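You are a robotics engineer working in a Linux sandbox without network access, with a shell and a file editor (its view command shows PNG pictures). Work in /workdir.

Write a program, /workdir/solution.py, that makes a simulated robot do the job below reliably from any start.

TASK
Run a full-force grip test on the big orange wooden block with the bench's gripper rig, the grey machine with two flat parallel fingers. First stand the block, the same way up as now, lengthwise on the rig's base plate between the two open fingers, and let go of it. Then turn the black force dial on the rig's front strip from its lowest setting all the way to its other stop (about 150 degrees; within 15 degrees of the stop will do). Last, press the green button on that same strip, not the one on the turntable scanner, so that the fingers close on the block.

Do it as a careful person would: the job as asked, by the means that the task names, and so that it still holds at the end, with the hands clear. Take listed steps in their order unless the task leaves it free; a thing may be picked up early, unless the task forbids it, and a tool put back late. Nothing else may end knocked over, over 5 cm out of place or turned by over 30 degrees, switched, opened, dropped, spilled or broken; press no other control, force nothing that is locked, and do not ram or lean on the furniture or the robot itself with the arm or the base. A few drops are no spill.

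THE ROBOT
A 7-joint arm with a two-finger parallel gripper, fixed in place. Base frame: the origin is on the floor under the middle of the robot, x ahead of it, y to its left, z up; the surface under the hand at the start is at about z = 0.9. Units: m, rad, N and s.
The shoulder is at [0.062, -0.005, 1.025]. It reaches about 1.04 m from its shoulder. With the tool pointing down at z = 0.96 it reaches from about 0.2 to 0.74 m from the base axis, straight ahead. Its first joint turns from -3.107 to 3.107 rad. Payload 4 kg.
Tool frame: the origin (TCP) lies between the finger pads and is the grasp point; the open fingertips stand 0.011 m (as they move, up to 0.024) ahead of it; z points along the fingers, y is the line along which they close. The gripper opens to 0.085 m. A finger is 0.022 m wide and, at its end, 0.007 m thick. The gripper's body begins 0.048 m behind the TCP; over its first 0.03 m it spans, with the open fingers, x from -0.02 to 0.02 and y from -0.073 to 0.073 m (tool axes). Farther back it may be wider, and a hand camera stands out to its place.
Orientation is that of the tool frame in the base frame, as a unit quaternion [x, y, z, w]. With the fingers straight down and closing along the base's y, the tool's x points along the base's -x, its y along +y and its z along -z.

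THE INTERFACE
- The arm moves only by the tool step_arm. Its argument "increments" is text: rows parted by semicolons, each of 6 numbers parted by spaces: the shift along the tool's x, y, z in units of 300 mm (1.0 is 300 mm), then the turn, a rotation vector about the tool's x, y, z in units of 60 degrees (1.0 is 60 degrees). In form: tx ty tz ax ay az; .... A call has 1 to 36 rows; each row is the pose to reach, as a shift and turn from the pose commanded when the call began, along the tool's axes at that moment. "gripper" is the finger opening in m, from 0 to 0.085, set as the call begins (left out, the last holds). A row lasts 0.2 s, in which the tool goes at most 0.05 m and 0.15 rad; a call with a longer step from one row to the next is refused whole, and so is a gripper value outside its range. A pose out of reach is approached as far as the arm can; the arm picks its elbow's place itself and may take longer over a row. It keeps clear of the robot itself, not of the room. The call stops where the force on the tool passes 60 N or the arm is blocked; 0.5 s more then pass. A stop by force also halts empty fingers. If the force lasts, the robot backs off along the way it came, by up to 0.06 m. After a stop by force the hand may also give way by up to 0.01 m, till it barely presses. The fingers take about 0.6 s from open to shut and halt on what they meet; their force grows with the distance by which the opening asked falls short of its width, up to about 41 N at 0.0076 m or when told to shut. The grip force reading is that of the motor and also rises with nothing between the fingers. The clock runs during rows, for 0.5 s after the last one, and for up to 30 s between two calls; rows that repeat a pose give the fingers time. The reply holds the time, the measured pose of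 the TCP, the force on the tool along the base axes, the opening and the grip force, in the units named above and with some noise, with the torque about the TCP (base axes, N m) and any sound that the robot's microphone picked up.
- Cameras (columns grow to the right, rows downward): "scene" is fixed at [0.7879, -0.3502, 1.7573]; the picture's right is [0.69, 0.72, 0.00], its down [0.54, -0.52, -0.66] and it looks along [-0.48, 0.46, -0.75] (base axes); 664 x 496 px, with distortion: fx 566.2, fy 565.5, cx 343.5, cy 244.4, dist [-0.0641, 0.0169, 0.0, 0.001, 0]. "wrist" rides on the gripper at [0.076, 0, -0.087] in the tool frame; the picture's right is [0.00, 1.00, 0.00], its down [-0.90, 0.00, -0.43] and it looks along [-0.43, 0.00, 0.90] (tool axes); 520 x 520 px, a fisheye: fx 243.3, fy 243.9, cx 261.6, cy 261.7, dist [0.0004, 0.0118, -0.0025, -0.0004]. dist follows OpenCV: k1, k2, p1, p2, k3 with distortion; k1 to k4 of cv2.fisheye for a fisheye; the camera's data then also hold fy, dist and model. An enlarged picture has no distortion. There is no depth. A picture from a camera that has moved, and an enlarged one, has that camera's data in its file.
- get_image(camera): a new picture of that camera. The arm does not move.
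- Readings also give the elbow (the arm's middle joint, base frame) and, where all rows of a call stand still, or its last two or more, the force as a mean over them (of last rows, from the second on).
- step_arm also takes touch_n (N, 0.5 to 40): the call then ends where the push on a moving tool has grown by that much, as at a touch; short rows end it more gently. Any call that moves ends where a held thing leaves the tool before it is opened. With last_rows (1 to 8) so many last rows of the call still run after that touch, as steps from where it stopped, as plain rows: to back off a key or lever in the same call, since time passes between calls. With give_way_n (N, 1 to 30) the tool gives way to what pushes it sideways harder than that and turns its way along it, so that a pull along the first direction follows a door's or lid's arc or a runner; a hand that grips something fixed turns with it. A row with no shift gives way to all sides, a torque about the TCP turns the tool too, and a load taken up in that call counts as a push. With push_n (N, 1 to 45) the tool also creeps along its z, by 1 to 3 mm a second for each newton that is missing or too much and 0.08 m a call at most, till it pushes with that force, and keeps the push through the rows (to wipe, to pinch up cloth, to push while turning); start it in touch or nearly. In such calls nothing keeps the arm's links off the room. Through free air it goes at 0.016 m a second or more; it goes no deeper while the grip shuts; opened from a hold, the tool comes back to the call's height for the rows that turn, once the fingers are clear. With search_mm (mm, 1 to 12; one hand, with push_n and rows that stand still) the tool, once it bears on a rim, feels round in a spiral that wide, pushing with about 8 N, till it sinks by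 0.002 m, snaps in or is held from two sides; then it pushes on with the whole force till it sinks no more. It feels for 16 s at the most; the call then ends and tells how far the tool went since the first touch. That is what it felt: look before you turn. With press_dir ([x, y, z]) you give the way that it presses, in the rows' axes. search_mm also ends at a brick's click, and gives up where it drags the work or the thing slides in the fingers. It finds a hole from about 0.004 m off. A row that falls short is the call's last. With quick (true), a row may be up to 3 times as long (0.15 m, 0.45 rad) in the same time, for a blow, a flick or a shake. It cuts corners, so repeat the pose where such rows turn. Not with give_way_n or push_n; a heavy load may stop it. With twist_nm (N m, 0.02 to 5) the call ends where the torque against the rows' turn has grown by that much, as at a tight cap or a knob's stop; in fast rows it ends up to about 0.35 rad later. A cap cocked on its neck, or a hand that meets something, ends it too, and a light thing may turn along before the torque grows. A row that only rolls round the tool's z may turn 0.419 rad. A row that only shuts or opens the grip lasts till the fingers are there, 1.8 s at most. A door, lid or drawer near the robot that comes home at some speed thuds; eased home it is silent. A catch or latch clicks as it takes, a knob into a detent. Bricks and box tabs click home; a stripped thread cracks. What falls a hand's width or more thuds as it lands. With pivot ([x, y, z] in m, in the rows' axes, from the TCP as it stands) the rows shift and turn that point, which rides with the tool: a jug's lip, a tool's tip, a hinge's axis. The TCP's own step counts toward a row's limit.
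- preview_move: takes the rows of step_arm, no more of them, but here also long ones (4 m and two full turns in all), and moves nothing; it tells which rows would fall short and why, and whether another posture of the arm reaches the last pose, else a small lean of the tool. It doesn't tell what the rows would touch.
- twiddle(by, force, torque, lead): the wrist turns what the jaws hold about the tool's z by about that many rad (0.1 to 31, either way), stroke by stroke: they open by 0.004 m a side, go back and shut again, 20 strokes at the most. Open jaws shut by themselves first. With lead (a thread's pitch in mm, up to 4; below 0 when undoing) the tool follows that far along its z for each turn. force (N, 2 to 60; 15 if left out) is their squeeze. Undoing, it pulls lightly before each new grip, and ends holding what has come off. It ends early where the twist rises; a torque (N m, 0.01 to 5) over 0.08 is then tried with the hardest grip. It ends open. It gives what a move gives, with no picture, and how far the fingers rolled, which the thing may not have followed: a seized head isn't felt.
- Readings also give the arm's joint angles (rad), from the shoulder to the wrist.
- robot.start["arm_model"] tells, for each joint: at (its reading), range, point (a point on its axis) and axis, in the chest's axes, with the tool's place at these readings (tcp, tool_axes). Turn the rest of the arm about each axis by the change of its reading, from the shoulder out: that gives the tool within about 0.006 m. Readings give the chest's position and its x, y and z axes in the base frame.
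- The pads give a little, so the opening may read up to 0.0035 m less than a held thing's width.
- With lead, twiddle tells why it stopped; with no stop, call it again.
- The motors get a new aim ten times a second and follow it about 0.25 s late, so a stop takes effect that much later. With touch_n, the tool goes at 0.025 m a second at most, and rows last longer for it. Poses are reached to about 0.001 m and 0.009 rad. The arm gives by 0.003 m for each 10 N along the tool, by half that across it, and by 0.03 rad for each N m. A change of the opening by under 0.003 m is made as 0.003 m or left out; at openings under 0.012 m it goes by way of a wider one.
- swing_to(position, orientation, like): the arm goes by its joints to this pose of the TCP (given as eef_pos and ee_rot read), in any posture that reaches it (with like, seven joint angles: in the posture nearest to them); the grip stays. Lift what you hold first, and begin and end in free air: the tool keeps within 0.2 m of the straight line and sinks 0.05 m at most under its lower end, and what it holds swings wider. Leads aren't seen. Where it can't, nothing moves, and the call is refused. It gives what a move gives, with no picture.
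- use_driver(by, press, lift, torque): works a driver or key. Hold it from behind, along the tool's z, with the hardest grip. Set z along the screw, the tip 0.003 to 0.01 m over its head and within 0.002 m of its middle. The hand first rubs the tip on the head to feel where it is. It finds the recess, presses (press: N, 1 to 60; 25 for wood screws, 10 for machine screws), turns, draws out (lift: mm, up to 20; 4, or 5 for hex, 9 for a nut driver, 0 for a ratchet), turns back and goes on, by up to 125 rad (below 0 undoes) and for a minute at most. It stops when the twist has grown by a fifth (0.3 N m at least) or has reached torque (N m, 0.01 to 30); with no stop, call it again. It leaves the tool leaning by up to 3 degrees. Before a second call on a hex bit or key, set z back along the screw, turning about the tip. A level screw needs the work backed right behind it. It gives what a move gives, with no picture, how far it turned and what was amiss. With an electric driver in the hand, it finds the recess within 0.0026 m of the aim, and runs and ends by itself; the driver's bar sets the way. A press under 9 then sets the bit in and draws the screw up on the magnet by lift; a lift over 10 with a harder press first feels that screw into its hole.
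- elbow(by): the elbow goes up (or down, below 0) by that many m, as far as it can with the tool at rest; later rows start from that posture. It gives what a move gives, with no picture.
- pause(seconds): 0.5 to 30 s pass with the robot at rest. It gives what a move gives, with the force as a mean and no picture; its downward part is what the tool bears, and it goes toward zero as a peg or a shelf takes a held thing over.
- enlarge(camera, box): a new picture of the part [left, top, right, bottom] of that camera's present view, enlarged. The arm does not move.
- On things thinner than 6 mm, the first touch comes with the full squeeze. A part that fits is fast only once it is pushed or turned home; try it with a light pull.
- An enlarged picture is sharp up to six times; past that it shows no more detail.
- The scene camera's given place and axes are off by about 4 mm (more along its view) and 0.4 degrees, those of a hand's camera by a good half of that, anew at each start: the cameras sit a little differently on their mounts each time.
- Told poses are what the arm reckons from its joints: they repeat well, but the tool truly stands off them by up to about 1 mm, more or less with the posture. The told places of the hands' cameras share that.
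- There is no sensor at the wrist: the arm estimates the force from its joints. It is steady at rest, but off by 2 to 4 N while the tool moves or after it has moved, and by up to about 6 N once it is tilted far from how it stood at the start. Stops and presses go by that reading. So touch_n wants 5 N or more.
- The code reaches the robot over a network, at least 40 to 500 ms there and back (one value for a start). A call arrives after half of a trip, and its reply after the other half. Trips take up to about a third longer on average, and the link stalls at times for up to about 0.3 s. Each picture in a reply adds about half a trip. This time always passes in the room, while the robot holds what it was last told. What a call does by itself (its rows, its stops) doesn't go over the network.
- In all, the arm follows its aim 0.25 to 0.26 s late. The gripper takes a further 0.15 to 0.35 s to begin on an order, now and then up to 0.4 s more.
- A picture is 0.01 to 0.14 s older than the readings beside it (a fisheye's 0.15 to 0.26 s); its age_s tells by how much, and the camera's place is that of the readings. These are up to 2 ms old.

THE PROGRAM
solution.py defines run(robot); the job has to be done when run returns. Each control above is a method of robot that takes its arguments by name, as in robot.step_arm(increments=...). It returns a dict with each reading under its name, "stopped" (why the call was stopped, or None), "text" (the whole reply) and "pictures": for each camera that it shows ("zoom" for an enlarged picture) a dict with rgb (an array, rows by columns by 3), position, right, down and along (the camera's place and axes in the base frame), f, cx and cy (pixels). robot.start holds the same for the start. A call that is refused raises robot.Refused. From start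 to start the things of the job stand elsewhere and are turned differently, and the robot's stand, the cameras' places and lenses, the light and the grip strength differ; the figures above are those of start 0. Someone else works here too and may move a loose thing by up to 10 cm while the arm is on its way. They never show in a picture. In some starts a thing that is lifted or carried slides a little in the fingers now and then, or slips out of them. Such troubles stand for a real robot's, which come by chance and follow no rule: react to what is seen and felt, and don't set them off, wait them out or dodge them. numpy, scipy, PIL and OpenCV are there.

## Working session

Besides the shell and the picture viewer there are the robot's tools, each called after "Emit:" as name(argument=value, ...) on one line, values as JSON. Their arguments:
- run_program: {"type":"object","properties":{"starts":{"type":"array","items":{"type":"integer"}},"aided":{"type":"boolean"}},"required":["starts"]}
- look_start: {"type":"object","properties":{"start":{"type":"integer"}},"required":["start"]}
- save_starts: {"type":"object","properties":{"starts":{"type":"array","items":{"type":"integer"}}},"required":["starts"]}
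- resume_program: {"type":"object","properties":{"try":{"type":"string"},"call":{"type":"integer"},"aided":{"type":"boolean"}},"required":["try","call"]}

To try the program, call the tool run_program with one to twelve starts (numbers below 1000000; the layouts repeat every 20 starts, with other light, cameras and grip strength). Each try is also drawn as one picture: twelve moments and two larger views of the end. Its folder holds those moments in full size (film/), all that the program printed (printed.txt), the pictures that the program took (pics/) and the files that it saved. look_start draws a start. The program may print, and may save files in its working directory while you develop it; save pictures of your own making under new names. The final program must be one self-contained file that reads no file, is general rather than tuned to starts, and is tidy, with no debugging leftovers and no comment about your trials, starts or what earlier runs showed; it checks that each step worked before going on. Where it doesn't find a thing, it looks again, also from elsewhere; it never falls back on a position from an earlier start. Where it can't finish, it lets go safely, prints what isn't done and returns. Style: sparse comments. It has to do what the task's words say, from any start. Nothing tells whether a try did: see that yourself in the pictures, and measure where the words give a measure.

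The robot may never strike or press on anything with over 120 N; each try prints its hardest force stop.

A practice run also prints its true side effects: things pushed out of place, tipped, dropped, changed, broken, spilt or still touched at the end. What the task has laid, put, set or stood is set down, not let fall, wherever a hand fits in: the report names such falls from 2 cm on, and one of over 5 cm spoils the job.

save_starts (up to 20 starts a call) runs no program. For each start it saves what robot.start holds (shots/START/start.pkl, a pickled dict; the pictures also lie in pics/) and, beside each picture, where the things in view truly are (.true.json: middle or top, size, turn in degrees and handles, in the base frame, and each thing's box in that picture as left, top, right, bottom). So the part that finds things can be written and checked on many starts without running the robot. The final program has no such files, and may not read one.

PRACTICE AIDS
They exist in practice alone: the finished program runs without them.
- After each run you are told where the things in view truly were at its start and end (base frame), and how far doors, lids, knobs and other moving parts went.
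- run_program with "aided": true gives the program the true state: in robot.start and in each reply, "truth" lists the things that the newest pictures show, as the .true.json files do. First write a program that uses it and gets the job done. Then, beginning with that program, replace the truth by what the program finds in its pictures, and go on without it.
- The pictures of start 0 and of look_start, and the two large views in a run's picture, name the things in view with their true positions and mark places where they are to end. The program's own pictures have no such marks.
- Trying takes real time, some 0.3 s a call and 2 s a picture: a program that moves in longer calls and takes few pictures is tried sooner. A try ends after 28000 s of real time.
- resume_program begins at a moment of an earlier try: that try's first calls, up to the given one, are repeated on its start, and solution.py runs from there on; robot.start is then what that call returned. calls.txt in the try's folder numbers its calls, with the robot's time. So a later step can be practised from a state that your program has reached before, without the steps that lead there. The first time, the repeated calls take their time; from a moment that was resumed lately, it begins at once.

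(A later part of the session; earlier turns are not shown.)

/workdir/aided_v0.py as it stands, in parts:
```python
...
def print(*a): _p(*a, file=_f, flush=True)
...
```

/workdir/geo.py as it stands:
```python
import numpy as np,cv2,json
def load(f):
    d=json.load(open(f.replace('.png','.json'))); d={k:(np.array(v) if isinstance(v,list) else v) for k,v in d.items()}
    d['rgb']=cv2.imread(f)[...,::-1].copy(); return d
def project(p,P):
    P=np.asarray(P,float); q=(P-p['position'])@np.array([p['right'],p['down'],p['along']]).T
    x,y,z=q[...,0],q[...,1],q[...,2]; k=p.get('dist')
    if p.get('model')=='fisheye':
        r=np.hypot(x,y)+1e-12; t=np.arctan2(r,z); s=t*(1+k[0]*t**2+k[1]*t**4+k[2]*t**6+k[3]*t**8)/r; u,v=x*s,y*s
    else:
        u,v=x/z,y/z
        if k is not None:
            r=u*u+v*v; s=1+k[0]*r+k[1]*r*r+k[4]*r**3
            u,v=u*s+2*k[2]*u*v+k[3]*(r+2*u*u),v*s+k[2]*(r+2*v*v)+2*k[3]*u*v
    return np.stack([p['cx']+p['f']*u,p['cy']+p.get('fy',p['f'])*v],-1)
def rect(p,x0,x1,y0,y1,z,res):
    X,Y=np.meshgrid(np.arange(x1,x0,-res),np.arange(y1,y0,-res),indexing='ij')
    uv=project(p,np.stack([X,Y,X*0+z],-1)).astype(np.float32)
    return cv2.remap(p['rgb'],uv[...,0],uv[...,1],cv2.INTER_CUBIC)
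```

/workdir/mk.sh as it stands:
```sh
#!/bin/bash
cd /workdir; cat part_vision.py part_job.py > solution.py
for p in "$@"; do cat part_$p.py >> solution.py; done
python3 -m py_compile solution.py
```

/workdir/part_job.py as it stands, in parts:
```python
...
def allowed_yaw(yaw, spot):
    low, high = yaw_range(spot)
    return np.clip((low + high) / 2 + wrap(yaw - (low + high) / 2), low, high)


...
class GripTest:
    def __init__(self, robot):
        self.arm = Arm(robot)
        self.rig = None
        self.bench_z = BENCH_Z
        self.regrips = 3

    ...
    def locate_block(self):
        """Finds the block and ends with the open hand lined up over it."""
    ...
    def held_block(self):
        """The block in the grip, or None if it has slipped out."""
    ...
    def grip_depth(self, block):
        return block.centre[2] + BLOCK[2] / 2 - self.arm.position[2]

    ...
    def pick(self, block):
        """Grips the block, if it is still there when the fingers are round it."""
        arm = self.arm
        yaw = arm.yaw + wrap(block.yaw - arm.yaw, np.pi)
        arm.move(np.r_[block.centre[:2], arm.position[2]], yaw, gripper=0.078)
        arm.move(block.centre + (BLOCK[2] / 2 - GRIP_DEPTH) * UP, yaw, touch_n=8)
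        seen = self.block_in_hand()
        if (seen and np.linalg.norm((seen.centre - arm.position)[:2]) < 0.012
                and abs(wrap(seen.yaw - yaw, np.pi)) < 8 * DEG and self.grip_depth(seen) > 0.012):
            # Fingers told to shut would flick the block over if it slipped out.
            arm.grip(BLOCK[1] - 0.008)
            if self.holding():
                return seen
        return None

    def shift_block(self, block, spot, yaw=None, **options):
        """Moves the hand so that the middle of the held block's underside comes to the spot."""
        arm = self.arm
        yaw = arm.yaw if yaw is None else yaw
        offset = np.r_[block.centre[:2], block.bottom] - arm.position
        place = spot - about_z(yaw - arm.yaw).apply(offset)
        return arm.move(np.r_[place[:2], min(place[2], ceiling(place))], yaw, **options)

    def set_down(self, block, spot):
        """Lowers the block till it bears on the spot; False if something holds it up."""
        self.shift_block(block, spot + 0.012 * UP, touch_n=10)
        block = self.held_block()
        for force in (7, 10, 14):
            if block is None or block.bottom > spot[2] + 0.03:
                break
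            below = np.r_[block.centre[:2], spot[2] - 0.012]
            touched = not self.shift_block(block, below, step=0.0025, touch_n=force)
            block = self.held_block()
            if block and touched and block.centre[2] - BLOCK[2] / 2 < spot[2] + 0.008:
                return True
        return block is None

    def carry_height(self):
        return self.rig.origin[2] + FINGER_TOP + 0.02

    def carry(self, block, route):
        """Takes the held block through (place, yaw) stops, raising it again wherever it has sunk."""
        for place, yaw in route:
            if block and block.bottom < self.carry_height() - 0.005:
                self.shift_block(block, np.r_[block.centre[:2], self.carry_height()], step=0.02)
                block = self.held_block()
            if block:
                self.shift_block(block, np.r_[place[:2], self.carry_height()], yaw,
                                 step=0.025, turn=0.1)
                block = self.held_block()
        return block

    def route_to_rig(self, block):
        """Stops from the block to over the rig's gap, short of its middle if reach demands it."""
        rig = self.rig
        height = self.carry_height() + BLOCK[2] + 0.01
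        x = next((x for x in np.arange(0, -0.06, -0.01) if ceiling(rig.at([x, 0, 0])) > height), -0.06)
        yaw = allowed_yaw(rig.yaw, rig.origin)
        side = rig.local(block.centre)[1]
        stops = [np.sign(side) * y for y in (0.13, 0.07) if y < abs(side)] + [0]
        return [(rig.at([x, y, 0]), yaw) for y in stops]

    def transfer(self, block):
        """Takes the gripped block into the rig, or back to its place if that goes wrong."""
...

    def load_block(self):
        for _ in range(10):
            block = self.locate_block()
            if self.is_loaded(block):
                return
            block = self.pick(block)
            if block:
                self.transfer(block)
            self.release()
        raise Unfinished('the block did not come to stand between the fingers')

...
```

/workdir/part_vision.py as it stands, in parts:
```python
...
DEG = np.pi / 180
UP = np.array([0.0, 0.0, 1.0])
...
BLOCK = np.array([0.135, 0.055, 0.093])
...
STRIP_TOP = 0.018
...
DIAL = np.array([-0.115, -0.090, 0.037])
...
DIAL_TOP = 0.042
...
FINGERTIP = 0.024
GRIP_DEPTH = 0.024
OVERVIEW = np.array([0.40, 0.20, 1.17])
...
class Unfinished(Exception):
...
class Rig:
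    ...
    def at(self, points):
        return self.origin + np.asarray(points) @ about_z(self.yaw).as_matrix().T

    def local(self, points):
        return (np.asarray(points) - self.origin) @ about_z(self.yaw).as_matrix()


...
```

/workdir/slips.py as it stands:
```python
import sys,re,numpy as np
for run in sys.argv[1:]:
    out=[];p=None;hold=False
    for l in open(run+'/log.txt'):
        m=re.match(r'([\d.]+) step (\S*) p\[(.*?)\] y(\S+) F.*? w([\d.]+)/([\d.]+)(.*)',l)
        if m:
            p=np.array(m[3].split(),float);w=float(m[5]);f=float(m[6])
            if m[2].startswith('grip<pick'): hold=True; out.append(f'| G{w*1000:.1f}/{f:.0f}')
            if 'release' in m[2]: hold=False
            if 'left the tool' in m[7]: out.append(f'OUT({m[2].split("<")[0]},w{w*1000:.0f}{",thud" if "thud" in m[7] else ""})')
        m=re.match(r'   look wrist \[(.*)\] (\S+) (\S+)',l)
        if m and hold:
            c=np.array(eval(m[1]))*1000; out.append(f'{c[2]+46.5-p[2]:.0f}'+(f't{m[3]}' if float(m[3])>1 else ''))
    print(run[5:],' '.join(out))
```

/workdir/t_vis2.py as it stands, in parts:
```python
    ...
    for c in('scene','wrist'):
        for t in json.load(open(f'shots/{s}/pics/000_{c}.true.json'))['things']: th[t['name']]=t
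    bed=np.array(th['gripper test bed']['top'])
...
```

Emit:
run_program(starts=[1001,1004,1006,1008,1018,9], aided=true)

```text
start 1001: the program ran to its end; ended at 53 s after 37 calls; force stops 0; side effects: none; picture: runs/011_start1001/film.png
truly, at the start (base frame, m): wooden block middle [0.456, -0.163, 0.946], turned -62.0 degrees; gripper test bed top [0.526, 0.32, 0.912], turned 180.0 degrees; grip force dial middle [0.411, 0.23, 0.945], turned to -75.0 degrees (shut -75.0, open 75.0); close button middle [0.421, 0.435, 0.936], slid to -0.0 (shut 0.0, open 0.004); open button middle [0.421, 0.37, 0.936], slid to -0.0 (shut 0.0, open 0.004); gripper finger middle [0.558, 0.257, 0.947], slid to 0.0 (shut 0.0, open 0.05); gripper finger middle [0.558, 0.383, 0.947], slid to 0.0 (shut 0.0, open 0.05)
truly, at the end (base frame, m): wooden block middle [0.555, 0.113, 0.953], turned 10.0 degrees; gripper test bed top [0.526, 0.32, 0.912], turned 180.0 degrees; grip force dial middle [0.411, 0.23, 0.945], turned to -75.0 degrees (shut -75.0, open 75.0); close button middle [0.421, 0.435, 0.936], slid to -0.0 (shut 0.0, open 0.004); gripper finger middle [0.558, 0.257, 0.947], slid to 0.0 (shut 0.0, open 0.05); scanner turntable middle [0.671, -0.06, 0.952], turned to 0.0 degrees (shut 0.0, open 360.0); gripper finger middle [0.558, 0.383, 0.947], slid to 0.0 (shut 0.0, open 0.05); open button middle [0.421, 0.37, 0.936], slid to -0.0 (shut 0.0, open 0.004); scan button middle [0.541, -0.145, 0.951], slid to -0.0 (shut 0.0, open 0.004); black mains lead middle [0.86, 0.222, 0.919]
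truly, parts that move: grip force dial turns from -75 (shut) to 75 (open) degrees: -75 at the start, -75 to -75 on the way, -75 at the end; close button slides from 0 (shut) to 4 (open) mm: -0 at the start, -0 to -0 on the way, -0 at the end; open button slides from 0 (shut) to 4 (open) mm: -0 at the start, -0 to -0 on the way, -0 at the end; gripper finger slides from 0 (shut) to 50 (open) mm: 0 at the start, 0 to 0 on the way, 0 at the end; scan button slides from 0 (shut) to 4 (open) mm: -0 at the start, -0 to -0 on the way, -0 at the end; scanner turntable turns from 0 (shut) to 360 (open) degrees: 0 at the start, 0 to 0 on the way, 0 at the end; left workbench drawer slides from 0 (shut) to 465 (open) mm: 0 at the start, 0 to 0 on the way, 0 at the end
the block was not found standing upright within reach

start 1004: the program ran to its end; ended at 38 s after 31 calls; force stops 0; side effects: none; picture: runs/011_start1004/film.png
truly, at the start (base frame, m): wooden block middle [0.47, -0.12, 0.946], turned 127.0 degrees; gripper test bed top [0.576, 0.32, 0.912], turned 180.0 degrees; grip force dial middle [0.461, 0.23, 0.945], turned to -75.0 degrees (shut -75.0, open 75.0); close button middle [0.471, 0.435, 0.936], slid to -0.0 (shut 0.0, open 0.004); open button middle [0.471, 0.37, 0.936], slid to -0.0 (shut 0.0, open 0.004)
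truly, at the end (base frame, m): wooden block middle [0.575, 0.319, 0.958], turned 179.0 degrees; grip force dial middle [0.461, 0.23, 0.945], turned to -75.0 degrees (shut -75.0, open 75.0); close button middle [0.471, 0.435, 0.936], slid to -0.0 (shut 0.0, open 0.004); gripper finger middle [0.608, 0.383, 0.947], slid to 0.0 (shut 0.0, open 0.05); gripper finger middle [0.608, 0.257, 0.947], slid to 0.0 (shut 0.0, open 0.05); open button middle [0.471, 0.37, 0.936], slid to -0.0 (shut 0.0, open 0.004); black mains lead middle [0.91, 0.222, 0.919]; scanner turntable middle [0.721, -0.06, 0.952], turned to 0.0 degrees (shut 0.0, open 360.0)
truly, parts that move: grip force dial turns from -75 (shut) to 75 (open) degrees: -75 at the start, -75 to -75 on the way, -75 at the end; close button slides from 0 (shut) to 4 (open) mm: -0 at the start, -0 to -0 on the way, -0 at the end; open button slides from 0 (shut) to 4 (open) mm: -0 at the start, -0 to -0 on the way, -0 at the end; gripper finger slides from 0 (shut) to 50 (open) mm: 0 at the start, 0 to 0 on the way, 0 at the end; scan button slides from 0 (shut) to 4 (open) mm: -0 at the start, -0 to -0 on the way, -0 at the end; scanner turntable turns from 0 (shut) to 360 (open) degrees: 0 at the start, 0 to 0 on the way, 0 at the end

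start 1006: the program ran to its end; ended at 59 s after 35 calls; force stops 0; side effects: none; picture: runs/011_start1006/film.png
truly, at the start (base frame, m): wooden block middle [0.485, 0.048, 0.946], turned 4.0 degrees; gripper test bed top [0.576, 0.27, 0.912], turned 180.0 degrees; grip force dial middle [0.461, 0.18, 0.945], turned to -75.0 degrees (shut -75.0, open 75.0); close button middle [0.471, 0.385, 0.936], slid to -0.0 (shut 0.0, open 0.004); gripper finger middle [0.608, 0.207, 0.947], slid to 0.0 (shut 0.0, open 0.05); open button middle [0.471, 0.32, 0.936], slid to -0.0 (shut 0.0, open 0.004); scan button middle [0.591, -0.195, 0.951], slid to -0.0 (shut 0.0, open 0.004); gripper finger middle [0.608, 0.333, 0.947], slid to 0.0 (shut 0.0, open 0.05); scanner turntable middle [0.721, -0.11, 0.952], turned to 0.0 degrees (shut 0.0, open 360.0); left workbench drawer middle [0.552, -0.021, 0.776], slid to 0.0 (shut 0.0, open 0.465)
truly, at the end (base frame, m): wooden block middle [0.576, 0.269, 0.958], turned -180.0 degrees; grip force dial middle [0.461, 0.18, 0.945], turned to -75.0 degrees (shut -75.0, open 75.0); close button middle [0.471, 0.385, 0.936], slid to -0.0 (shut 0.0, open 0.004); gripper finger middle [0.608, 0.333, 0.947], slid to 0.0 (shut 0.0, open 0.05); gripper finger middle [0.608, 0.207, 0.947], slid to 0.0 (shut 0.0, open 0.05); open button middle [0.471, 0.32, 0.936], slid to -0.0 (shut 0.0, open 0.004); left workbench drawer middle [0.552, -0.021, 0.776], slid to 0.0 (shut 0.0, open 0.465); scanner turntable middle [0.721, -0.11, 0.952], turned to 0.0 degrees (shut 0.0, open 360.0)
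truly, parts that move: grip force dial turns from -75 (shut) to 75 (open) degrees: -75 at the start, -75 to -75 on the way, -75 at the end; close button slides from 0 (shut) to 4 (open) mm: -0 at the start, -0 to -0 on the way, -0 at the end; gripper finger slides from 0 (shut) to 50 (open) mm: 0 at the start, 0 to 0 on the way, 0 at the end; open button slides from 0 (shut) to 4 (open) mm: -0 at the start, -0 to -0 on the way, -0 at the end; scan button slides from 0 (shut) to 4 (open) mm: -0 at the start, -0 to -0 on the way, -0 at the end; scanner turntable turns from 0 (shut) to 360 (open) degrees: 0 at the start, 0 to 0 on the way, 0 at the end; left workbench drawer slides from 0 (shut) to 465 (open) mm: 0 at the start, 0 to 0 on the way, 0 at the end

start 1008: the program ran to its end; ended at 69 s after 48 calls; force stops 0; side effects: none; picture: runs/011_start1008/film.png
truly, at the start (base frame, m): wooden block middle [0.542, -0.045, 0.946], turned -11.0 degrees; gripper test bed top [0.626, 0.32, 0.912], turned 180.0 degrees; grip force dial middle [0.511, 0.23, 0.945], turned to -75.0 degrees (shut -75.0, open 75.0); close button middle [0.521, 0.435, 0.936], slid to -0.0 (shut 0.0, open 0.004); gripper finger middle [0.658, 0.257, 0.947], slid to 0.0 (shut 0.0, open 0.05); open button middle [0.521, 0.37, 0.936], slid to -0.0 (shut 0.0, open 0.004)
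truly, at the end (base frame, m): wooden block middle [0.625, 0.32, 0.958], turned 180.0 degrees; gripper test bed top [0.626, 0.32, 0.912], turned 180.0 degrees; grip force dial middle [0.511, 0.23, 0.945], turned to -75.0 degrees (shut -75.0, open 75.0); close button middle [0.521, 0.435, 0.936], slid to -0.0 (shut 0.0, open 0.004); gripper finger middle [0.658, 0.383, 0.947], slid to 0.0 (shut 0.0, open 0.05); gripper finger middle [0.658, 0.257, 0.947], slid to 0.0 (shut 0.0, open 0.05); open button middle [0.521, 0.37, 0.936], slid to -0.0 (shut 0.0, open 0.004); black mains lead middle [0.96, 0.222, 0.919]; scanner turntable middle [0.771, -0.06, 0.952], turned to 0.0 degrees (shut 0.0, open 360.0)
truly, parts that move: grip force dial turns from -75 (shut) to 75 (open) degrees: -75 at the start, -75 to -75 on the way, -75 at the end; close button slides from 0 (shut) to 4 (open) mm: -0 at the start, -0 to -0 on the way, -0 at the end; gripper finger slides from 0 (shut) to 50 (open) mm: 0 at the start, 0 to 0 on the way, 0 at the end; open button slides from 0 (shut) to 4 (open) mm: -0 at the start, -0 to -0 on the way, -0 at the end; scan button slides from 0 (shut) to 4 (open) mm: -0 at the start, -0 to -0 on the way, -0 at the end; scanner turntable turns from 0 (shut) to 360 (open) degrees: 0 at the start, 0 to 0 on the way, 0 at the end

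start 1018: the program ran to its end; ended at 53 s after 33 calls; force stops 0; side effects: none; picture: runs/011_start1018/film.png
truly, at the start (base frame, m): wooden block middle [0.512, 0.145, 0.946], turned 23.0 degrees; gripper test bed top [0.576, 0.37, 0.912], turned 180.0 degrees; grip force dial middle [0.461, 0.28, 0.945], turned to -75.0 degrees (shut -75.0, open 75.0); close button middle [0.471, 0.485, 0.936], slid to -0.0 (shut 0.0, open 0.004); gripper finger middle [0.608, 0.307, 0.947], slid to 0.0 (shut 0.0, open 0.05); scan button middle [0.591, -0.095, 0.951], slid to -0.0 (shut 0.0, open 0.004); open button middle [0.471, 0.42, 0.936], slid to -0.0 (shut 0.0, open 0.004); left workbench drawer middle [0.552, 0.079, 0.776], slid to 0.0 (shut 0.0, open 0.465); scanner turntable middle [0.721, -0.01, 0.952], turned to 0.0 degrees (shut 0.0, open 360.0)
truly, at the end (base frame, m): wooden block middle [0.575, 0.369, 0.958], turned -180.0 degrees; grip force dial middle [0.461, 0.28, 0.945], turned to -75.0 degrees (shut -75.0, open 75.0); close button middle [0.471, 0.485, 0.936], slid to -0.0 (shut 0.0, open 0.004); gripper finger middle [0.608, 0.307, 0.947], slid to 0.0 (shut 0.0, open 0.05); gripper finger middle [0.608, 0.433, 0.947], slid to 0.0 (shut 0.0, open 0.05); open button middle [0.471, 0.42, 0.936], slid to -0.0 (shut 0.0, open 0.004); left workbench drawer middle [0.552, 0.079, 0.776], slid to 0.0 (shut 0.0, open 0.465); scanner turntable middle [0.721, -0.01, 0.952], turned to 0.0 degrees (shut 0.0, open 360.0)
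truly, parts that move: grip force dial turns from -75 (shut) to 75 (open) degrees: -75 at the start, -75 to -75 on the way, -75 at the end; close button slides from 0 (shut) to 4 (open) mm: -0 at the start, -0 to -0 on the way, -0 at the end; gripper finger slides from 0 (shut) to 50 (open) mm: 0 at the start, 0 to 0 on the way, 0 at the end; scan button slides from 0 (shut) to 4 (open) mm: -0 at the start, -0 to -0 on the way, -0 at the end; open button slides from 0 (shut) to 4 (open) mm: -0 at the start, -0 to -0 on the way, -0 at the end; left workbench drawer slides from 0 (shut) to 465 (open) mm: 0 at the start, 0 to 0 on the way, 0 at the end; scanner turntable turns from 0 (shut) to 360 (open) degrees: 0 at the start, 0 to 0 on the way, 0 at the end

start 9: the program ran to its end; ended at 72 s after 45 calls; force stops 0; side effects: none; picture: runs/011_start9/film.png
truly, at the start (base frame, m): wooden block middle [0.554, -0.1, 0.946], turned -116.0 degrees; gripper test bed top [0.626, 0.27, 0.912], turned 180.0 degrees; grip force dial middle [0.511, 0.18, 0.945], turned to -75.0 degrees (shut -75.0, open 75.0); close button middle [0.521, 0.385, 0.936], slid to -0.0 (shut 0.0, open 0.004); open button middle [0.521, 0.32, 0.936], slid to -0.0 (shut 0.0, open 0.004)
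truly, at the end (base frame, m): wooden block middle [0.625, 0.269, 0.958], turned 0.0 degrees; grip force dial middle [0.511, 0.18, 0.945], turned to -75.0 degrees (shut -75.0, open 75.0); close button middle [0.521, 0.385, 0.936], slid to -0.0 (shut 0.0, open 0.004); gripper finger middle [0.658, 0.207, 0.947], slid to 0.0 (shut 0.0, open 0.05); gripper finger middle [0.658, 0.333, 0.947], slid to 0.0 (shut 0.0, open 0.05); open button middle [0.521, 0.32, 0.936], slid to -0.0 (shut 0.0, open 0.004); scanner turntable middle [0.771, -0.11, 0.952], turned to 0.0 degrees (shut 0.0, open 360.0)
truly, parts that move: grip force dial turns from -75 (shut) to 75 (open) degrees: -75 at the start, -75 to -75 on the way, -75 at the end; close button slides from 0 (shut) to 4 (open) mm: -0 at the start, -0 to -0 on the way, -0 at the end; open button slides from 0 (shut) to 4 (open) mm: -0 at the start, -0 to -0 on the way, -0 at the end; gripper finger slides from 0 (shut) to 50 (open) mm: 0 at the start, 0 to 0 on the way, 0 at the end; scan button slides from 0 (shut) to 4 (open) mm: -0 at the start, -0 to -0 on the way, -0 at the end; scanner turntable turns from 0 (shut) to 360 (open) degrees: 0 at the start, 0 to 0 on the way, 0 at the end
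```

```bash
cd /workdir && python3 slips.py runs/011_*
```

```text
011_start1001 | G55.1/37 OUT(transfer,w47) -74 | G54.7/36 24 OUT(carry,w46) -66t16
011_start1004 | G54.8/39 24 24 24 24 24 24
011_start1006 | G54.9/41 20 20 22 16 16 16
011_start1008 | G55.0/38 OUT(transfer,w44) -70 | G55.0/38 26 26 26 20 20 20 20
011_start1018 | G54.7/29 26 24 26 26 26 26 26
011_start9 | G55.2/42 OUT(transfer,w46) -74 | G54.8/42 24 24 24 22 24 24 24
```

```bash
cd /workdir && python3 - <<'E'
import cv2,numpy as np,json
from geo import *
ims=[]
for s in (4,17,18):
    p=load(f'shots/{s}/pics/000_scene.png')
    th={t['name']:t for c in('scene','wrist') for t in json.load(open(f'shots/{s}/pics/000_{c}.true.json'))['things']}
    x,y,_=th['gripper test bed']['top']
    im=rect(p,x-0.3,x+0.2,y-0.7,y+0.25,0.9,0.0015)[...,::-1].copy()
    for gx in np.arange(-0.3,0.2,0.1): r=int((0.2-gx)/0.0015); cv2.line(im,(0,r),(700,r),(255,255,0),1); cv2.putText(im,f'{gx:.1f}',(2,r-2),0,0.4,(0,0,255))
    for gy in np.arange(-0.7,0.25,0.1): c=int((0.25-gy)/0.0015); cv2.line(im,(c,0),(c,400),(255,255,0),1); cv2.putText(im,f'{gy:.1f}',(c,12),0,0.4,(0,0,255))
    ims.append(im[:333,:633])
cv2.imwrite('/tmp/b.png',np.vstack(ims[:2]))
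L=[]
for s in range(20):
    th={t['name']:t for c in('scene','wrist') for t in json.load(open(f'shots/{s}/pics/000_{c}.true.json'))['things']}
    L.append(np.round((np.array(th['wooden block']['centre'])-th['gripper test bed']['top'])[:2]*1000).astype(int).tolist())
print(L); print({k:(v.get('centre') or v.get('top'),v.get('size')) for k,v in th.items() if 'scan' in k or 'bed' in k or 'bench' in k})
E
```

```text
[[-88, -479], [-70, -483], [-100, -367], [-129, -387], [-106, -440], [-105, -401], [-91, -222], [-72, -285], [-84, -365], [-72, -370], [-64, -317], [-132, -352], [-123, -462], [-82, -503], [-49, -274], [-22, -239], [-113, -439], [-118, -412], [-64, -225], [-47, -376]]
{'gripper test bed': ([0.576, 0.32, 0.912], [0.14, 0.096])}
```

View /tmp/b.png

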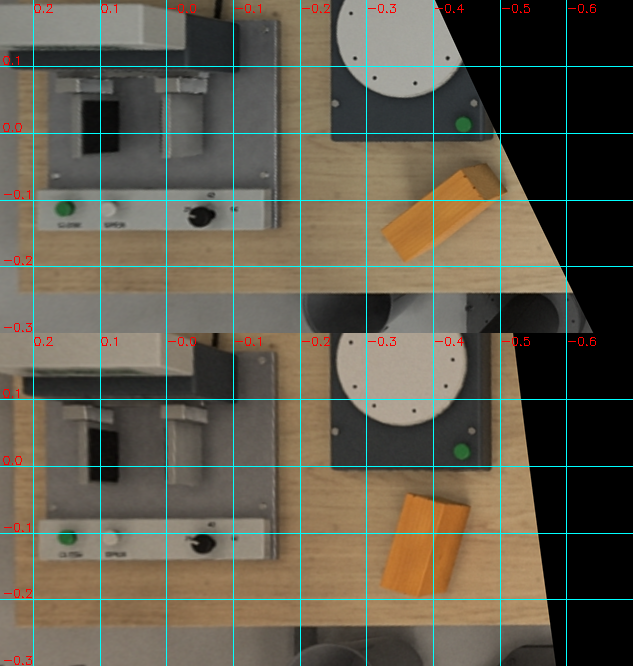

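```bash
cd /workdir && python3 - <<'E'
def rep(s,a,b):
    assert s.count(a)==1,(a,s.count(a))
    return s.replace(a,b)
j=open('part_job.py').read()
a=j.index("    def set_down(self"); b=j.index("    def load_block(self")
j=j[:a]+'''    def set_down(self, block, spot):
        """Lowers the block till it bears on the spot; False if something holds it up."""
        if block.bottom > spot[2] + 0.015:
            self.shift_block(block, spot + 0.012 * UP, touch_n=10)
            block = self.held_block()
        for force in (7, 10, 14):
            if block is None or block.bottom > spot[2] + 0.03:
                break
            below = np.r_[block.centre[:2], spot[2] - 0.012]
            touched = not self.shift_block(block, below, step=0.0025, touch_n=force)
            block = self.held_block()
            if block and touched and block.centre[2] - BLOCK[2] / 2 < spot[2] + 0.008:
                return True
        return block is None

    def carry_height(self):
        return self.rig.origin[2] + DIAL_TOP + 0.018

    def grip_is_poor(self, block):
        return self.grip_depth(block) < GRIP_DEPTH - 0.014 or abs(block.pitch) > 6 * DEG

    def lift(self, block):
        """Raises the block in short stages, as long as the grip stays good."""
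        for height in np.linspace(block.bottom, self.carry_height(), 5)[1:]:
            self.shift_block(block, np.r_[block.centre[:2], height], step=0.01)
            block = self.held_block()
            if block is None or (self.regrips and self.grip_is_poor(block)):
                break
        return block

    def carry(self, block, route):
        """Takes the held block through (place, yaw) stops, raising it again wherever it has sunk."""
        for place, yaw in route:
            if block and block.bottom < self.carry_height() - 0.004:
                self.shift_block(block, np.r_[block.centre[:2], self.carry_height()], step=0.01)
                block = self.held_block()
            if block:
                self.shift_block(block, np.r_[place[:2], self.carry_height()], yaw,
                                 step=0.015, turn=0.08)
                block = self.held_block()
        return block

    def route_to_rig(self, block):
        """Stops in line with the front strip, where the way is lowest, up to the fingers' gap."""
        rig = self.rig
        side, yaw = rig.local(block.centre)[1], allowed_yaw(rig.yaw, rig.origin)
        stops = [rig.at([DIAL[0], y, 0]) for y in np.linspace(side, 0, int(abs(side) / 0.07) + 2)]
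        return [(stops[0], self.arm.yaw)] + [(stop, yaw) for stop in stops]

    def insert(self, block):
        """Takes the block from over the strip down between the fingers; False if it is blocked."""
        for x, z in ((-0.06, STRIP_TOP + 0.022), (0.0, STRIP_TOP + 0.016)):
            if block:
                self.shift_block(block, self.rig.at([x, 0, z]), touch_n=10)
                block = self.held_block()
        return block is None or self.set_down(block, self.rig.origin)

    def transfer(self, block):
        """Takes the gripped block into the rig, or back to its place if that goes wrong."""
        home, home_yaw = np.r_[block.centre[:2], block.bottom], self.arm.yaw
        block = self.lift(block)
        if block and self.regrips and self.grip_is_poor(block):
            self.regrips -= 1
        elif block:
            route = self.route_to_rig(block)
            if self.insert(self.carry(block, route)):
                return
            block = self.carry(self.held_block(), route[::-1] + [(home, home_yaw)])
        if block and not self.set_down(block, home):
            raise Unfinished('the block could not be set down')

'''+j[b:]
j=rep(j,"BLOCK[1] - 0.008","BLOCK[1] - 0.005")
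j=rep(j,"self.regrips = 3","self.regrips = 5")
j=rep(j,"for _ in range(10):\n            block = self.locate_block()","for _ in range(12):\n            block = self.locate_block()")
open('part_job.py','w').write(j)
E
sed -i 's/^GRIP_DEPTH = 0.024/GRIP_DEPTH = 0.026/' part_vision.py && ./mk.sh debug short
```

```text
(no output)
```

Emit:
run_program(starts=[1001,1004,1006,1008,1018,9,17,10], aided=true)

```text
start 1001: the program ran to its end; ended at 120 s after 104 calls; force stops 0; side effects: block tipped; picture: runs/012_start1001/film.png
truly, at the start (base frame, m): wooden block middle [0.456, -0.163, 0.946], turned -62.0 degrees; gripper test bed top [0.526, 0.32, 0.912], turned 180.0 degrees; grip force dial middle [0.411, 0.23, 0.945], turned to -75.0 degrees (shut -75.0, open 75.0); close button middle [0.421, 0.435, 0.936], slid to -0.0 (shut 0.0, open 0.004); open button middle [0.421, 0.37, 0.936], slid to -0.0 (shut 0.0, open 0.004); gripper finger middle [0.558, 0.257, 0.947], slid to 0.0 (shut 0.0, open 0.05); gripper finger middle [0.558, 0.383, 0.947], slid to 0.0 (shut 0.0, open 0.05)
truly, at the end (base frame, m): wooden block middle [0.409, -0.001, 0.927], turned 0.0 degrees; gripper test bed top [0.526, 0.32, 0.912], turned 180.0 degrees; grip force dial middle [0.411, 0.23, 0.945], turned to -75.0 degrees (shut -75.0, open 75.0); close button middle [0.421, 0.435, 0.936], slid to -0.0 (shut 0.0, open 0.004); scan button middle [0.541, -0.145, 0.951], slid to -0.0 (shut 0.0, open 0.004); scanner turntable middle [0.671, -0.06, 0.952], turned to 0.0 degrees (shut 0.0, open 360.0); gripper finger middle [0.558, 0.257, 0.947], slid to 0.0 (shut 0.0, open 0.05); open button middle [0.421, 0.37, 0.936], slid to -0.0 (shut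 0.0, open 0.004); battery pack middle [0.688, -0.291, 0.945], turned -91.0 degrees
truly, parts that move: grip force dial turns from -75 (shut) to 75 (open) degrees: -75 at the start, -75 to -75 on the way, -75 at the end; close button slides from 0 (shut) to 4 (open) mm: -0 at the start, -0 to -0 on the way, -0 at the end; open button slides from 0 (shut) to 4 (open) mm: -0 at the start, -0 to -0 on the way, -0 at the end; gripper finger slides from 0 (shut) to 50 (open) mm: 0 at the start, 0 to 0 on the way, 0 at the end; scan button slides from 0 (shut) to 4 (open) mm: -0 at the start, -0 to -0 on the way, -0 at the end; scanner turntable turns from 0 (shut) to 360 (open) degrees: 0 at the start, 0 to 0 on the way, 0 at the end; left workbench drawer slides from 0 (shut) to 465 (open) mm: 0 at the start, 0 to 0 on the way, 0 at the end
the block was not found standing upright within reach

start 1004: the program ran to its end; ended at 59 s after 53 calls; force stops 0; side effects: none; picture: runs/012_start1004/film.png
truly, at the start (base frame, m): wooden block middle [0.47, -0.12, 0.946], turned 127.0 degrees; gripper test bed top [0.576, 0.32, 0.912], turned 180.0 degrees; grip force dial middle [0.461, 0.23, 0.945], turned to -75.0 degrees (shut -75.0, open 75.0); close button middle [0.471, 0.435, 0.936], slid to -0.0 (shut 0.0, open 0.004); open button middle [0.471, 0.37, 0.936], slid to -0.0 (shut 0.0, open 0.004)
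truly, at the end (base frame, m): wooden block middle [0.575, 0.321, 0.958], turned 180.0 degrees; grip force dial middle [0.461, 0.23, 0.945], turned to -75.0 degrees (shut -75.0, open 75.0); close button middle [0.471, 0.435, 0.936], slid to -0.0 (shut 0.0, open 0.004); gripper finger middle [0.608, 0.383, 0.947], slid to 0.0 (shut 0.0, open 0.05); gripper finger middle [0.608, 0.257, 0.947], slid to 0.0 (shut 0.0, open 0.05); open button middle [0.471, 0.37, 0.936], slid to -0.0 (shut 0.0, open 0.004); black mains lead middle [0.91, 0.222, 0.919]; scanner turntable middle [0.721, -0.06, 0.952], turned to 0.0 degrees (shut 0.0, open 360.0)
truly, parts that move: grip force dial turns from -75 (shut) to 75 (open) degrees: -75 at the start, -75 to -75 on the way, -75 at the end; close button slides from 0 (shut) to 4 (open) mm: -0 at the start, -0 to -0 on the way, -0 at the end; open button slides from 0 (shut) to 4 (open) mm: -0 at the start, -0 to -0 on the way, -0 at the end; gripper finger slides from 0 (shut) to 50 (open) mm: 0 at the start, 0 to 0 on the way, 0 at the end; scan button slides from 0 (shut) to 4 (open) mm: -0 at the start, -0 to -0 on the way, -0 at the end; scanner turntable turns from 0 (shut) to 360 (open) degrees: 0 at the start, 0 to 0 on the way, 0 at the end

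start 1006: the program ran to its end; ended at 122 s after 81 calls; force stops 0; side effects: none; picture: runs/012_start1006/film.png
truly, at the start (base frame, m): wooden block middle [0.485, 0.048, 0.946], turned 4.0 degrees; gripper test bed top [0.576, 0.27, 0.912], turned 180.0 degrees; grip force dial middle [0.461, 0.18, 0.945], turned to -75.0 degrees (shut -75.0, open 75.0); close button middle [0.471, 0.385, 0.936], slid to -0.0 (shut 0.0, open 0.004); gripper finger middle [0.608, 0.207, 0.947], slid to 0.0 (shut 0.0, open 0.05); open button middle [0.471, 0.32, 0.936], slid to -0.0 (shut 0.0, open 0.004); scan button middle [0.591, -0.195, 0.951], slid to -0.0 (shut 0.0, open 0.004); gripper finger middle [0.608, 0.333, 0.947], slid to 0.0 (shut 0.0, open 0.05); scanner turntable middle [0.721, -0.11, 0.952], turned to 0.0 degrees (shut 0.0, open 360.0); left workbench drawer middle [0.552, -0.021, 0.776], slid to 0.0 (shut 0.0, open 0.465)
truly, at the end (base frame, m): wooden block middle [0.575, 0.27, 0.958], turned 180.0 degrees; grip force dial middle [0.461, 0.18, 0.945], turned to -75.0 degrees (shut -75.0, open 75.0); close button middle [0.471, 0.385, 0.936], slid to -0.0 (shut 0.0, open 0.004); gripper finger middle [0.608, 0.333, 0.947], slid to 0.0 (shut 0.0, open 0.05); gripper finger middle [0.608, 0.207, 0.947], slid to 0.0 (shut 0.0, open 0.05); open button middle [0.471, 0.32, 0.936], slid to -0.0 (shut 0.0, open 0.004); left workbench drawer middle [0.552, -0.021, 0.776], slid to 0.0 (shut 0.0, open 0.465); scanner turntable middle [0.721, -0.11, 0.952], turned to 0.0 degrees (shut 0.0, open 360.0)
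truly, parts that move: grip force dial turns from -75 (shut) to 75 (open) degrees: -75 at the start, -75 to -75 on the way, -75 at the end; close button slides from 0 (shut) to 4 (open) mm: -0 at the start, -0 to -0 on the way, -0 at the end; gripper finger slides from 0 (shut) to 50 (open) mm: 0 at the start, 0 to 0 on the way, 0 at the end; open button slides from 0 (shut) to 4 (open) mm: -0 at the start, -0 to -0 on the way, -0 at the end; scan button slides from 0 (shut) to 4 (open) mm: -0 at the start, -0 to -0 on the way, -0 at the end; scanner turntable turns from 0 (shut) to 360 (open) degrees: 0 at the start, 0 to 0 on the way, 0 at the end; left workbench drawer slides from 0 (shut) to 465 (open) mm: 0 at the start, 0 to 0 on the way, 0 at the end

start 1008: the program ran to its end; ended at 56 s after 36 calls; force stops 0; side effects: block tipped; picture: runs/012_start1008/film.png
truly, at the start (base frame, m): wooden block middle [0.542, -0.045, 0.946], turned -11.0 degrees; gripper test bed top [0.626, 0.32, 0.912], turned 180.0 degrees; grip force dial middle [0.511, 0.23, 0.945], turned to -75.0 degrees (shut -75.0, open 75.0); close button middle [0.521, 0.435, 0.936], slid to -0.0 (shut 0.0, open 0.004); gripper finger middle [0.658, 0.257, 0.947], slid to 0.0 (shut 0.0, open 0.05); open button middle [0.521, 0.37, 0.936], slid to -0.0 (shut 0.0, open 0.004)
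truly, at the end (base frame, m): wooden block middle [0.515, 0.094, 0.927], turned -179.0 degrees; gripper test bed top [0.626, 0.32, 0.912], turned 180.0 degrees; grip force dial middle [0.511, 0.23, 0.945], turned to -75.0 degrees (shut -75.0, open 75.0); close button middle [0.521, 0.435, 0.936], slid to -0.0 (shut 0.0, open 0.004); gripper finger middle [0.658, 0.257, 0.947], slid to 0.0 (shut 0.0, open 0.05); scan button middle [0.641, -0.145, 0.951], slid to -0.0 (shut 0.0, open 0.004); scanner turntable middle [0.771, -0.06, 0.952], turned to 0.0 degrees (shut 0.0, open 360.0); open button middle [0.521, 0.37, 0.936], slid to -0.0 (shut 0.0, open 0.004); gripper finger middle [0.658, 0.383, 0.947], slid to 0.0 (shut 0.0, open 0.05); battery pack middle [0.761, -0.225, 0.945], turned -94.0 degrees
truly, parts that move: grip force dial turns from -75 (shut) to 75 (open) degrees: -75 at the start, -75 to -75 on the way, -75 at the end; close button slides from 0 (shut) to 4 (open) mm: -0 at the start, -0 to -0 on the way, -0 at the end; gripper finger slides from 0 (shut) to 50 (open) mm: 0 at the start, 0 to 0 on the way, 0 at the end; open button slides from 0 (shut) to 4 (open) mm: -0 at the start, -0 to -0 on the way, -0 at the end; scan button slides from 0 (shut) to 4 (open) mm: -0 at the start, -0 to -0 on the way, -0 at the end; scanner turntable turns from 0 (shut) to 360 (open) degrees: 0 at the start, 0 to 0 on the way, 0 at the end
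the block was not found standing upright within reach

start 1018: the program ran to its end; ended at 142 s after 98 calls; force stops 0; side effects: none; picture: runs/012_start1018/film.png
truly, at the start (base frame, m): wooden block middle [0.512, 0.145, 0.946], turned 23.0 degrees; gripper test bed top [0.576, 0.37, 0.912], turned 180.0 degrees; grip force dial middle [0.461, 0.28, 0.945], turned to -75.0 degrees (shut -75.0, open 75.0); close button middle [0.471, 0.485, 0.936], slid to -0.0 (shut 0.0, open 0.004); gripper finger middle [0.608, 0.307, 0.947], slid to 0.0 (shut 0.0, open 0.05); scan button middle [0.591, -0.095, 0.951], slid to -0.0 (shut 0.0, open 0.004); open button middle [0.471, 0.42, 0.936], slid to -0.0 (shut 0.0, open 0.004); left workbench drawer middle [0.552, 0.079, 0.776], slid to 0.0 (shut 0.0, open 0.465); scanner turntable middle [0.721, -0.01, 0.952], turned to 0.0 degrees (shut 0.0, open 360.0)
truly, at the end (base frame, m): wooden block middle [0.576, 0.369, 0.958], turned 180.0 degrees; grip force dial middle [0.461, 0.28, 0.945], turned to -75.0 degrees (shut -75.0, open 75.0); close button middle [0.471, 0.485, 0.936], slid to -0.0 (shut 0.0, open 0.004); gripper finger middle [0.608, 0.307, 0.947], slid to 0.0 (shut 0.0, open 0.05); gripper finger middle [0.608, 0.433, 0.947], slid to 0.0 (shut 0.0, open 0.05); open button middle [0.471, 0.42, 0.936], slid to -0.0 (shut 0.0, open 0.004); black mains lead middle [0.91, 0.272, 0.919]; left workbench drawer middle [0.552, 0.079, 0.776], slid to 0.0 (shut 0.0, open 0.465); scanner turntable middle [0.721, -0.01, 0.952], turned to 0.0 degrees (shut 0.0, open 360.0)
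truly, parts that move: grip force dial turns from -75 (shut) to 75 (open) degrees: -75 at the start, -75 to -75 on the way, -75 at the end; close button slides from 0 (shut) to 4 (open) mm: -0 at the start, -0 to -0 on the way, -0 at the end; gripper finger slides from 0 (shut) to 50 (open) mm: 0 at the start, 0 to 0 on the way, 0 at the end; scan button slides from 0 (shut) to 4 (open) mm: -0 at the start, -0 to -0 on the way, -0 at the end; open button slides from 0 (shut) to 4 (open) mm: -0 at the start, -0 to -0 on the way, -0 at the end; left workbench drawer slides from 0 (shut) to 465 (open) mm: 0 at the start, 0 to 0 on the way, 0 at the end; scanner turntable turns from 0 (shut) to 360 (open) degrees: 0 at the start, 0 to 0 on the way, 0 at the end

start 9: the program ran to its end; ended at 58 s after 39 calls; force stops 0; side effects: block tipped; picture: runs/012_start9/film.png
truly, at the start (base frame, m): wooden block middle [0.554, -0.1, 0.946], turned -116.0 degrees; gripper test bed top [0.626, 0.27, 0.912], turned 180.0 degrees; grip force dial middle [0.511, 0.18, 0.945], turned to -75.0 degrees (shut -75.0, open 75.0); close button middle [0.521, 0.385, 0.936], slid to -0.0 (shut 0.0, open 0.004); open button middle [0.521, 0.32, 0.936], slid to -0.0 (shut 0.0, open 0.004)
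truly, at the end (base frame, m): wooden block middle [0.512, -0.042, 0.927], turned -55.0 degrees; gripper test bed top [0.626, 0.27, 0.912], turned 180.0 degrees; grip force dial middle [0.511, 0.18, 0.945], turned to -75.0 degrees (shut -75.0, open 75.0); close button middle [0.521, 0.385, 0.936], slid to -0.0 (shut 0.0, open 0.004); scan button middle [0.641, -0.195, 0.951], slid to -0.0 (shut 0.0, open 0.004); scanner turntable middle [0.771, -0.11, 0.952], turned to 0.0 degrees (shut 0.0, open 360.0); gripper finger middle [0.658, 0.207, 0.947], slid to 0.0 (shut 0.0, open 0.05); battery pack middle [0.761, -0.284, 0.945], turned -94.0 degrees; open button middle [0.521, 0.32, 0.936], slid to -0.0 (shut 0.0, open 0.004); gripper finger middle [0.658, 0.333, 0.947], slid to 0.0 (shut 0.0, open 0.05)
truly, parts that move: grip force dial turns from -75 (shut) to 75 (open) degrees: -75 at the start, -75 to -75 on the way, -75 at the end; close button slides from 0 (shut) to 4 (open) mm: -0 at the start, -0 to -0 on the way, -0 at the end; open button slides from 0 (shut) to 4 (open) mm: -0 at the start, -0 to -0 on the way, -0 at the end; gripper finger slides from 0 (shut) to 50 (open) mm: 0 at the start, 0 to 0 on the way, 0 at the end; scan button slides from 0 (shut) to 4 (open) mm: -0 at the start, -0 to -0 on the way, -0 at the end; scanner turntable turns from 0 (shut) to 360 (open) degrees: 0 at the start, 0 to 0 on the way, 0 at the end
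the block was not found standing upright within reach

start 17: the program ran to its end; ended at 71 s after 56 calls; force stops 0; side effects: none; picture: runs/012_start17/film.png
truly, at the start (base frame, m): wooden block middle [0.508, -0.092, 0.946], turned 163.0 degrees; gripper test bed top [0.626, 0.32, 0.912], turned 180.0 degrees; grip force dial middle [0.511, 0.23, 0.945], turned to -75.0 degrees (shut -75.0, open 75.0); close button middle [0.521, 0.435, 0.936], slid to -0.0 (shut 0.0, open 0.004); open button middle [0.521, 0.37, 0.936], slid to -0.0 (shut 0.0, open 0.004); gripper finger middle [0.658, 0.257, 0.947], slid to 0.0 (shut 0.0, open 0.05); gripper finger middle [0.658, 0.383, 0.947], slid to 0.0 (shut 0.0, open 0.05)
truly, at the end (base frame, m): wooden block middle [0.625, 0.321, 0.958], turned -1.0 degrees; gripper test bed top [0.626, 0.32, 0.912], turned 180.0 degrees; grip force dial middle [0.511, 0.23, 0.945], turned to -75.0 degrees (shut -75.0, open 75.0); close button middle [0.521, 0.435, 0.936], slid to -0.0 (shut 0.0, open 0.004); gripper finger middle [0.658, 0.383, 0.947], slid to 0.0 (shut 0.0, open 0.05); gripper finger middle [0.658, 0.257, 0.947], slid to 0.0 (shut 0.0, open 0.05); open button middle [0.521, 0.37, 0.936], slid to -0.0 (shut 0.0, open 0.004); black mains lead middle [0.96, 0.222, 0.919]; scanner turntable middle [0.771, -0.06, 0.952], turned to 0.0 degrees (shut 0.0, open 360.0)
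truly, parts that move: grip force dial turns from -75 (shut) to 75 (open) degrees: -75 at the start, -75 to -75 on the way, -75 at the end; close button slides from 0 (shut) to 4 (open) mm: -0 at the start, -0 to -0 on the way, -0 at the end; open button slides from 0 (shut) to 4 (open) mm: -0 at the start, -0 to -0 on the way, -0 at the end; gripper finger slides from 0 (shut) to 50 (open) mm: 0 at the start, 0 to 0 on the way, 0 at the end; scan button slides from 0 (shut) to 4 (open) mm: -0 at the start, -0 to -0 on the way, -0 at the end; scanner turntable turns from 0 (shut) to 360 (open) degrees: 0 at the start, 0 to 0 on the way, 0 at the end

start 10: the program ran to its end; ended at 74 s after 50 calls; force stops 0; side effects: none; picture: runs/012_start10/film.png
truly, at the start (base frame, m): wooden block middle [0.562, 0.003, 0.946], turned 76.0 degrees; gripper test bed top [0.626, 0.32, 0.912], turned 180.0 degrees; grip force dial middle [0.511, 0.23, 0.945], turned to -75.0 degrees (shut -75.0, open 75.0); close button middle [0.521, 0.435, 0.936], slid to -0.0 (shut 0.0, open 0.004); scan button middle [0.641, -0.145, 0.951], slid to -0.0 (shut 0.0, open 0.004)
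truly, at the end (base frame, m): wooden block middle [0.624, 0.321, 0.958], turned -180.0 degrees; grip force dial middle [0.511, 0.23, 0.945], turned to -75.0 degrees (shut -75.0, open 75.0); close button middle [0.521, 0.435, 0.936], slid to -0.0 (shut 0.0, open 0.004); gripper finger middle [0.658, 0.257, 0.947], slid to 0.0 (shut 0.0, open 0.05); gripper finger middle [0.658, 0.383, 0.947], slid to 0.0 (shut 0.0, open 0.05); open button middle [0.521, 0.37, 0.936], slid to -0.0 (shut 0.0, open 0.004); left workbench drawer middle [0.602, 0.029, 0.776], slid to 0.0 (shut 0.0, open 0.465); scanner turntable middle [0.771, -0.06, 0.952], turned to 0.0 degrees (shut 0.0, open 360.0)
truly, parts that move: grip force dial turns from -75 (shut) to 75 (open) degrees: -75 at the start, -75 to -75 on the way, -75 at the end; close button slides from 0 (shut) to 4 (open) mm: -0 at the start, -0 to -0 on the way, -0 at the end; scan button slides from 0 (shut) to 4 (open) mm: -0 at the start, -0 to -0 on the way, -0 at the end; open button slides from 0 (shut) to 4 (open) mm: -0 at the start, -0 to -0 on the way, -0 at the end; gripper finger slides from 0 (shut) to 50 (open) mm: 0 at the start, 0 to 0 on the way, 0 at the end; left workbench drawer slides from 0 (shut) to 465 (open) mm: 0 at the start, 0 to 0 on the way, 0 at the end; scanner turntable turns from 0 (shut) to 360 (open) degrees: 0 at the start, 0 to 0 on the way, 0 at the end
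```

```bash
cd /workdir && python3 slips.py runs/012_*
```

```text
012_start10 | G55.3/20 26 26 26 26 26 26 26 26 26 26 26 26 26 26 26
012_start1001 | G55.1/19 24 24 24 24 OUT(carry,w50) -50 | G55.1/19 8 8 | G55.1/18 26 -10 -10 | G54.7/18 24 24 24 24 24 24 26 24 24 OUT(carry,w50) -68t90
012_start1004 | G54.8/23 26 26 26 24 26 26 24 24 26 24 26 24 20 20 20 20 22
012_start1006 | G55.1/24 20 OUT(lift,w50) -22 | G55.1/25 20 20 20 OUT(lift,w49) -56 | G54.9/25 22 20 22 20 20 18 18 18 18 18 18 18 18 18
012_start1008 | G55.0/30 28 28 28 28 28 28 OUT(carry,w50) -66t90
012_start1018 | G55.1/18 28 28 OUT(lift,w49) -30 | G55.1/18 28 -12 -12 | G54.7/17 26 -12 -10 | G54.7/18 28 26 26 26 28 18 16 18 18 18 18 18 18 18 16
012_start17 | G55.3/17 20 20 20 20 20 20 20 20 20 20 20 20 20 20 20 20
012_start9 | G54.8/25 26 26 26 26 26 OUT(carry,w50) -68t90
```

```bash
cd /workdir && python3 - <<'E'
import re,glob,numpy as np,collections
R=collections.defaultdict(lambda:([],[],[],[]))
for run in sorted(glob.glob('runs/00[56]_*')+glob.glob('runs/01[0-2]_*')):
    s=run.split('start')[1]; last=None; t=None; hover=None
    for l in open(run+'/log.txt'):
        m=re.match(r'[\d.]+ step (\S*)',l)
        if m: last=m[1]
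        m=re.match(r'   look wrist \[(.*)\] (\S+) (\S+)',l)
        if m: t=np.array(eval(m[1]))*1000; tilt=float(m[3])
        m=re.match(r'\s+refine_rig \[(.*?)\]',l)
        if m: R[s][3].append(float(m[1].split()[2])-912)
        m=re.match(r'\s+(find|track)_block \[(.*?)\]',l)
        if m and t is not None and tilt<3:
            z=float(m[2].split()[2]); tz=946.5 if abs(t[2]-946)<1 else t[2]
            if m[1]=='find': hover=z-tz
            elif last.startswith('pick'): R[s][0].append(hover); R[s][1].append(z-tz)
            else: R[s][2].append(z-tz)
for s,r in R.items(): print(s,' '.join(f'{n} {np.median(x):.1f}({np.ptp(x):.0f})' for n,x in zip(('hover','pick','held','rig'),r) if x))
E
```

```text
10 hover -0.5(0) pick -3.5(0) held -3.0(2) rig -1.7(0)
2 hover 1.5(0) pick -2.5(0) held -2.0(9) rig -1.0(0)
3 hover -4.5(0) pick -3.5(0) held -3.0(0) rig -1.7(0)
11 hover 1.5(0) pick -1.5(0) held 0.0(2) rig 0.1(0)
12 hover 4.5(0) pick 3.5(0) held 5.0(2) rig 6.0(0)
13 hover -1.5(0) pick -1.5(0) held 0.0(1) rig 0.8(0)
14 hover -0.5(0) pick -2.5(0) held -2.0(2) rig -1.2(0)
16 hover 2.5(0) pick -0.5(0) held 0.0(2) rig 1.2(0)
17 hover 5.5(0) pick 2.5(0) held 3.0(2) rig 4.0(0)
18 hover 1.5(0) pick -0.5(0) held 0.0(1) rig 1.1(0)
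19 hover -0.5(0) pick -3.5(0) held -2.0(1) rig -1.0(0)
4 hover -1.5(0) pick -2.5(0) held -3.0(1) rig -1.6(0)
6 hover 4.5(0) pick 1.5(0) held 2.0(1) rig 3.5(0)
7 hover -1.5(0) pick -1.5(0) held -1.0(1) rig -0.5(0)
9 hover 0.5(1) pick -1.5(0) held 0.0(3) rig 1.2(0)
1001 hover 0.5(2) pick -2.5(0) held -2.0(2) rig -1.0(0)
1002 hover 3.5(0) pick -0.5(0) held 0.0(1) rig 0.4(0)
1003 hover 8.5(0) pick 5.5(0) held 6.0(0) rig 6.9(0)
1004 hover 0.5(0) pick 0.5(1) held 0.0(1) rig 1.8(0)
1005 hover -3.5(0) pick -8.5(0) held -7.5(2) rig -7.1(0)
1006 hover 4.5(4) pick -1.5(1) held 0.0(4) rig 0.7(0)
1007 hover -2.5(0) pick -3.5(0) held -2.5(2) rig -1.5(0)
1008 hover -2.5(0) pick -4.5(0) held -4.0(1) rig -3.3(1)
1018 hover -1.5(1) pick -3.5(1) held -3.0(4) rig -1.8(0)
```

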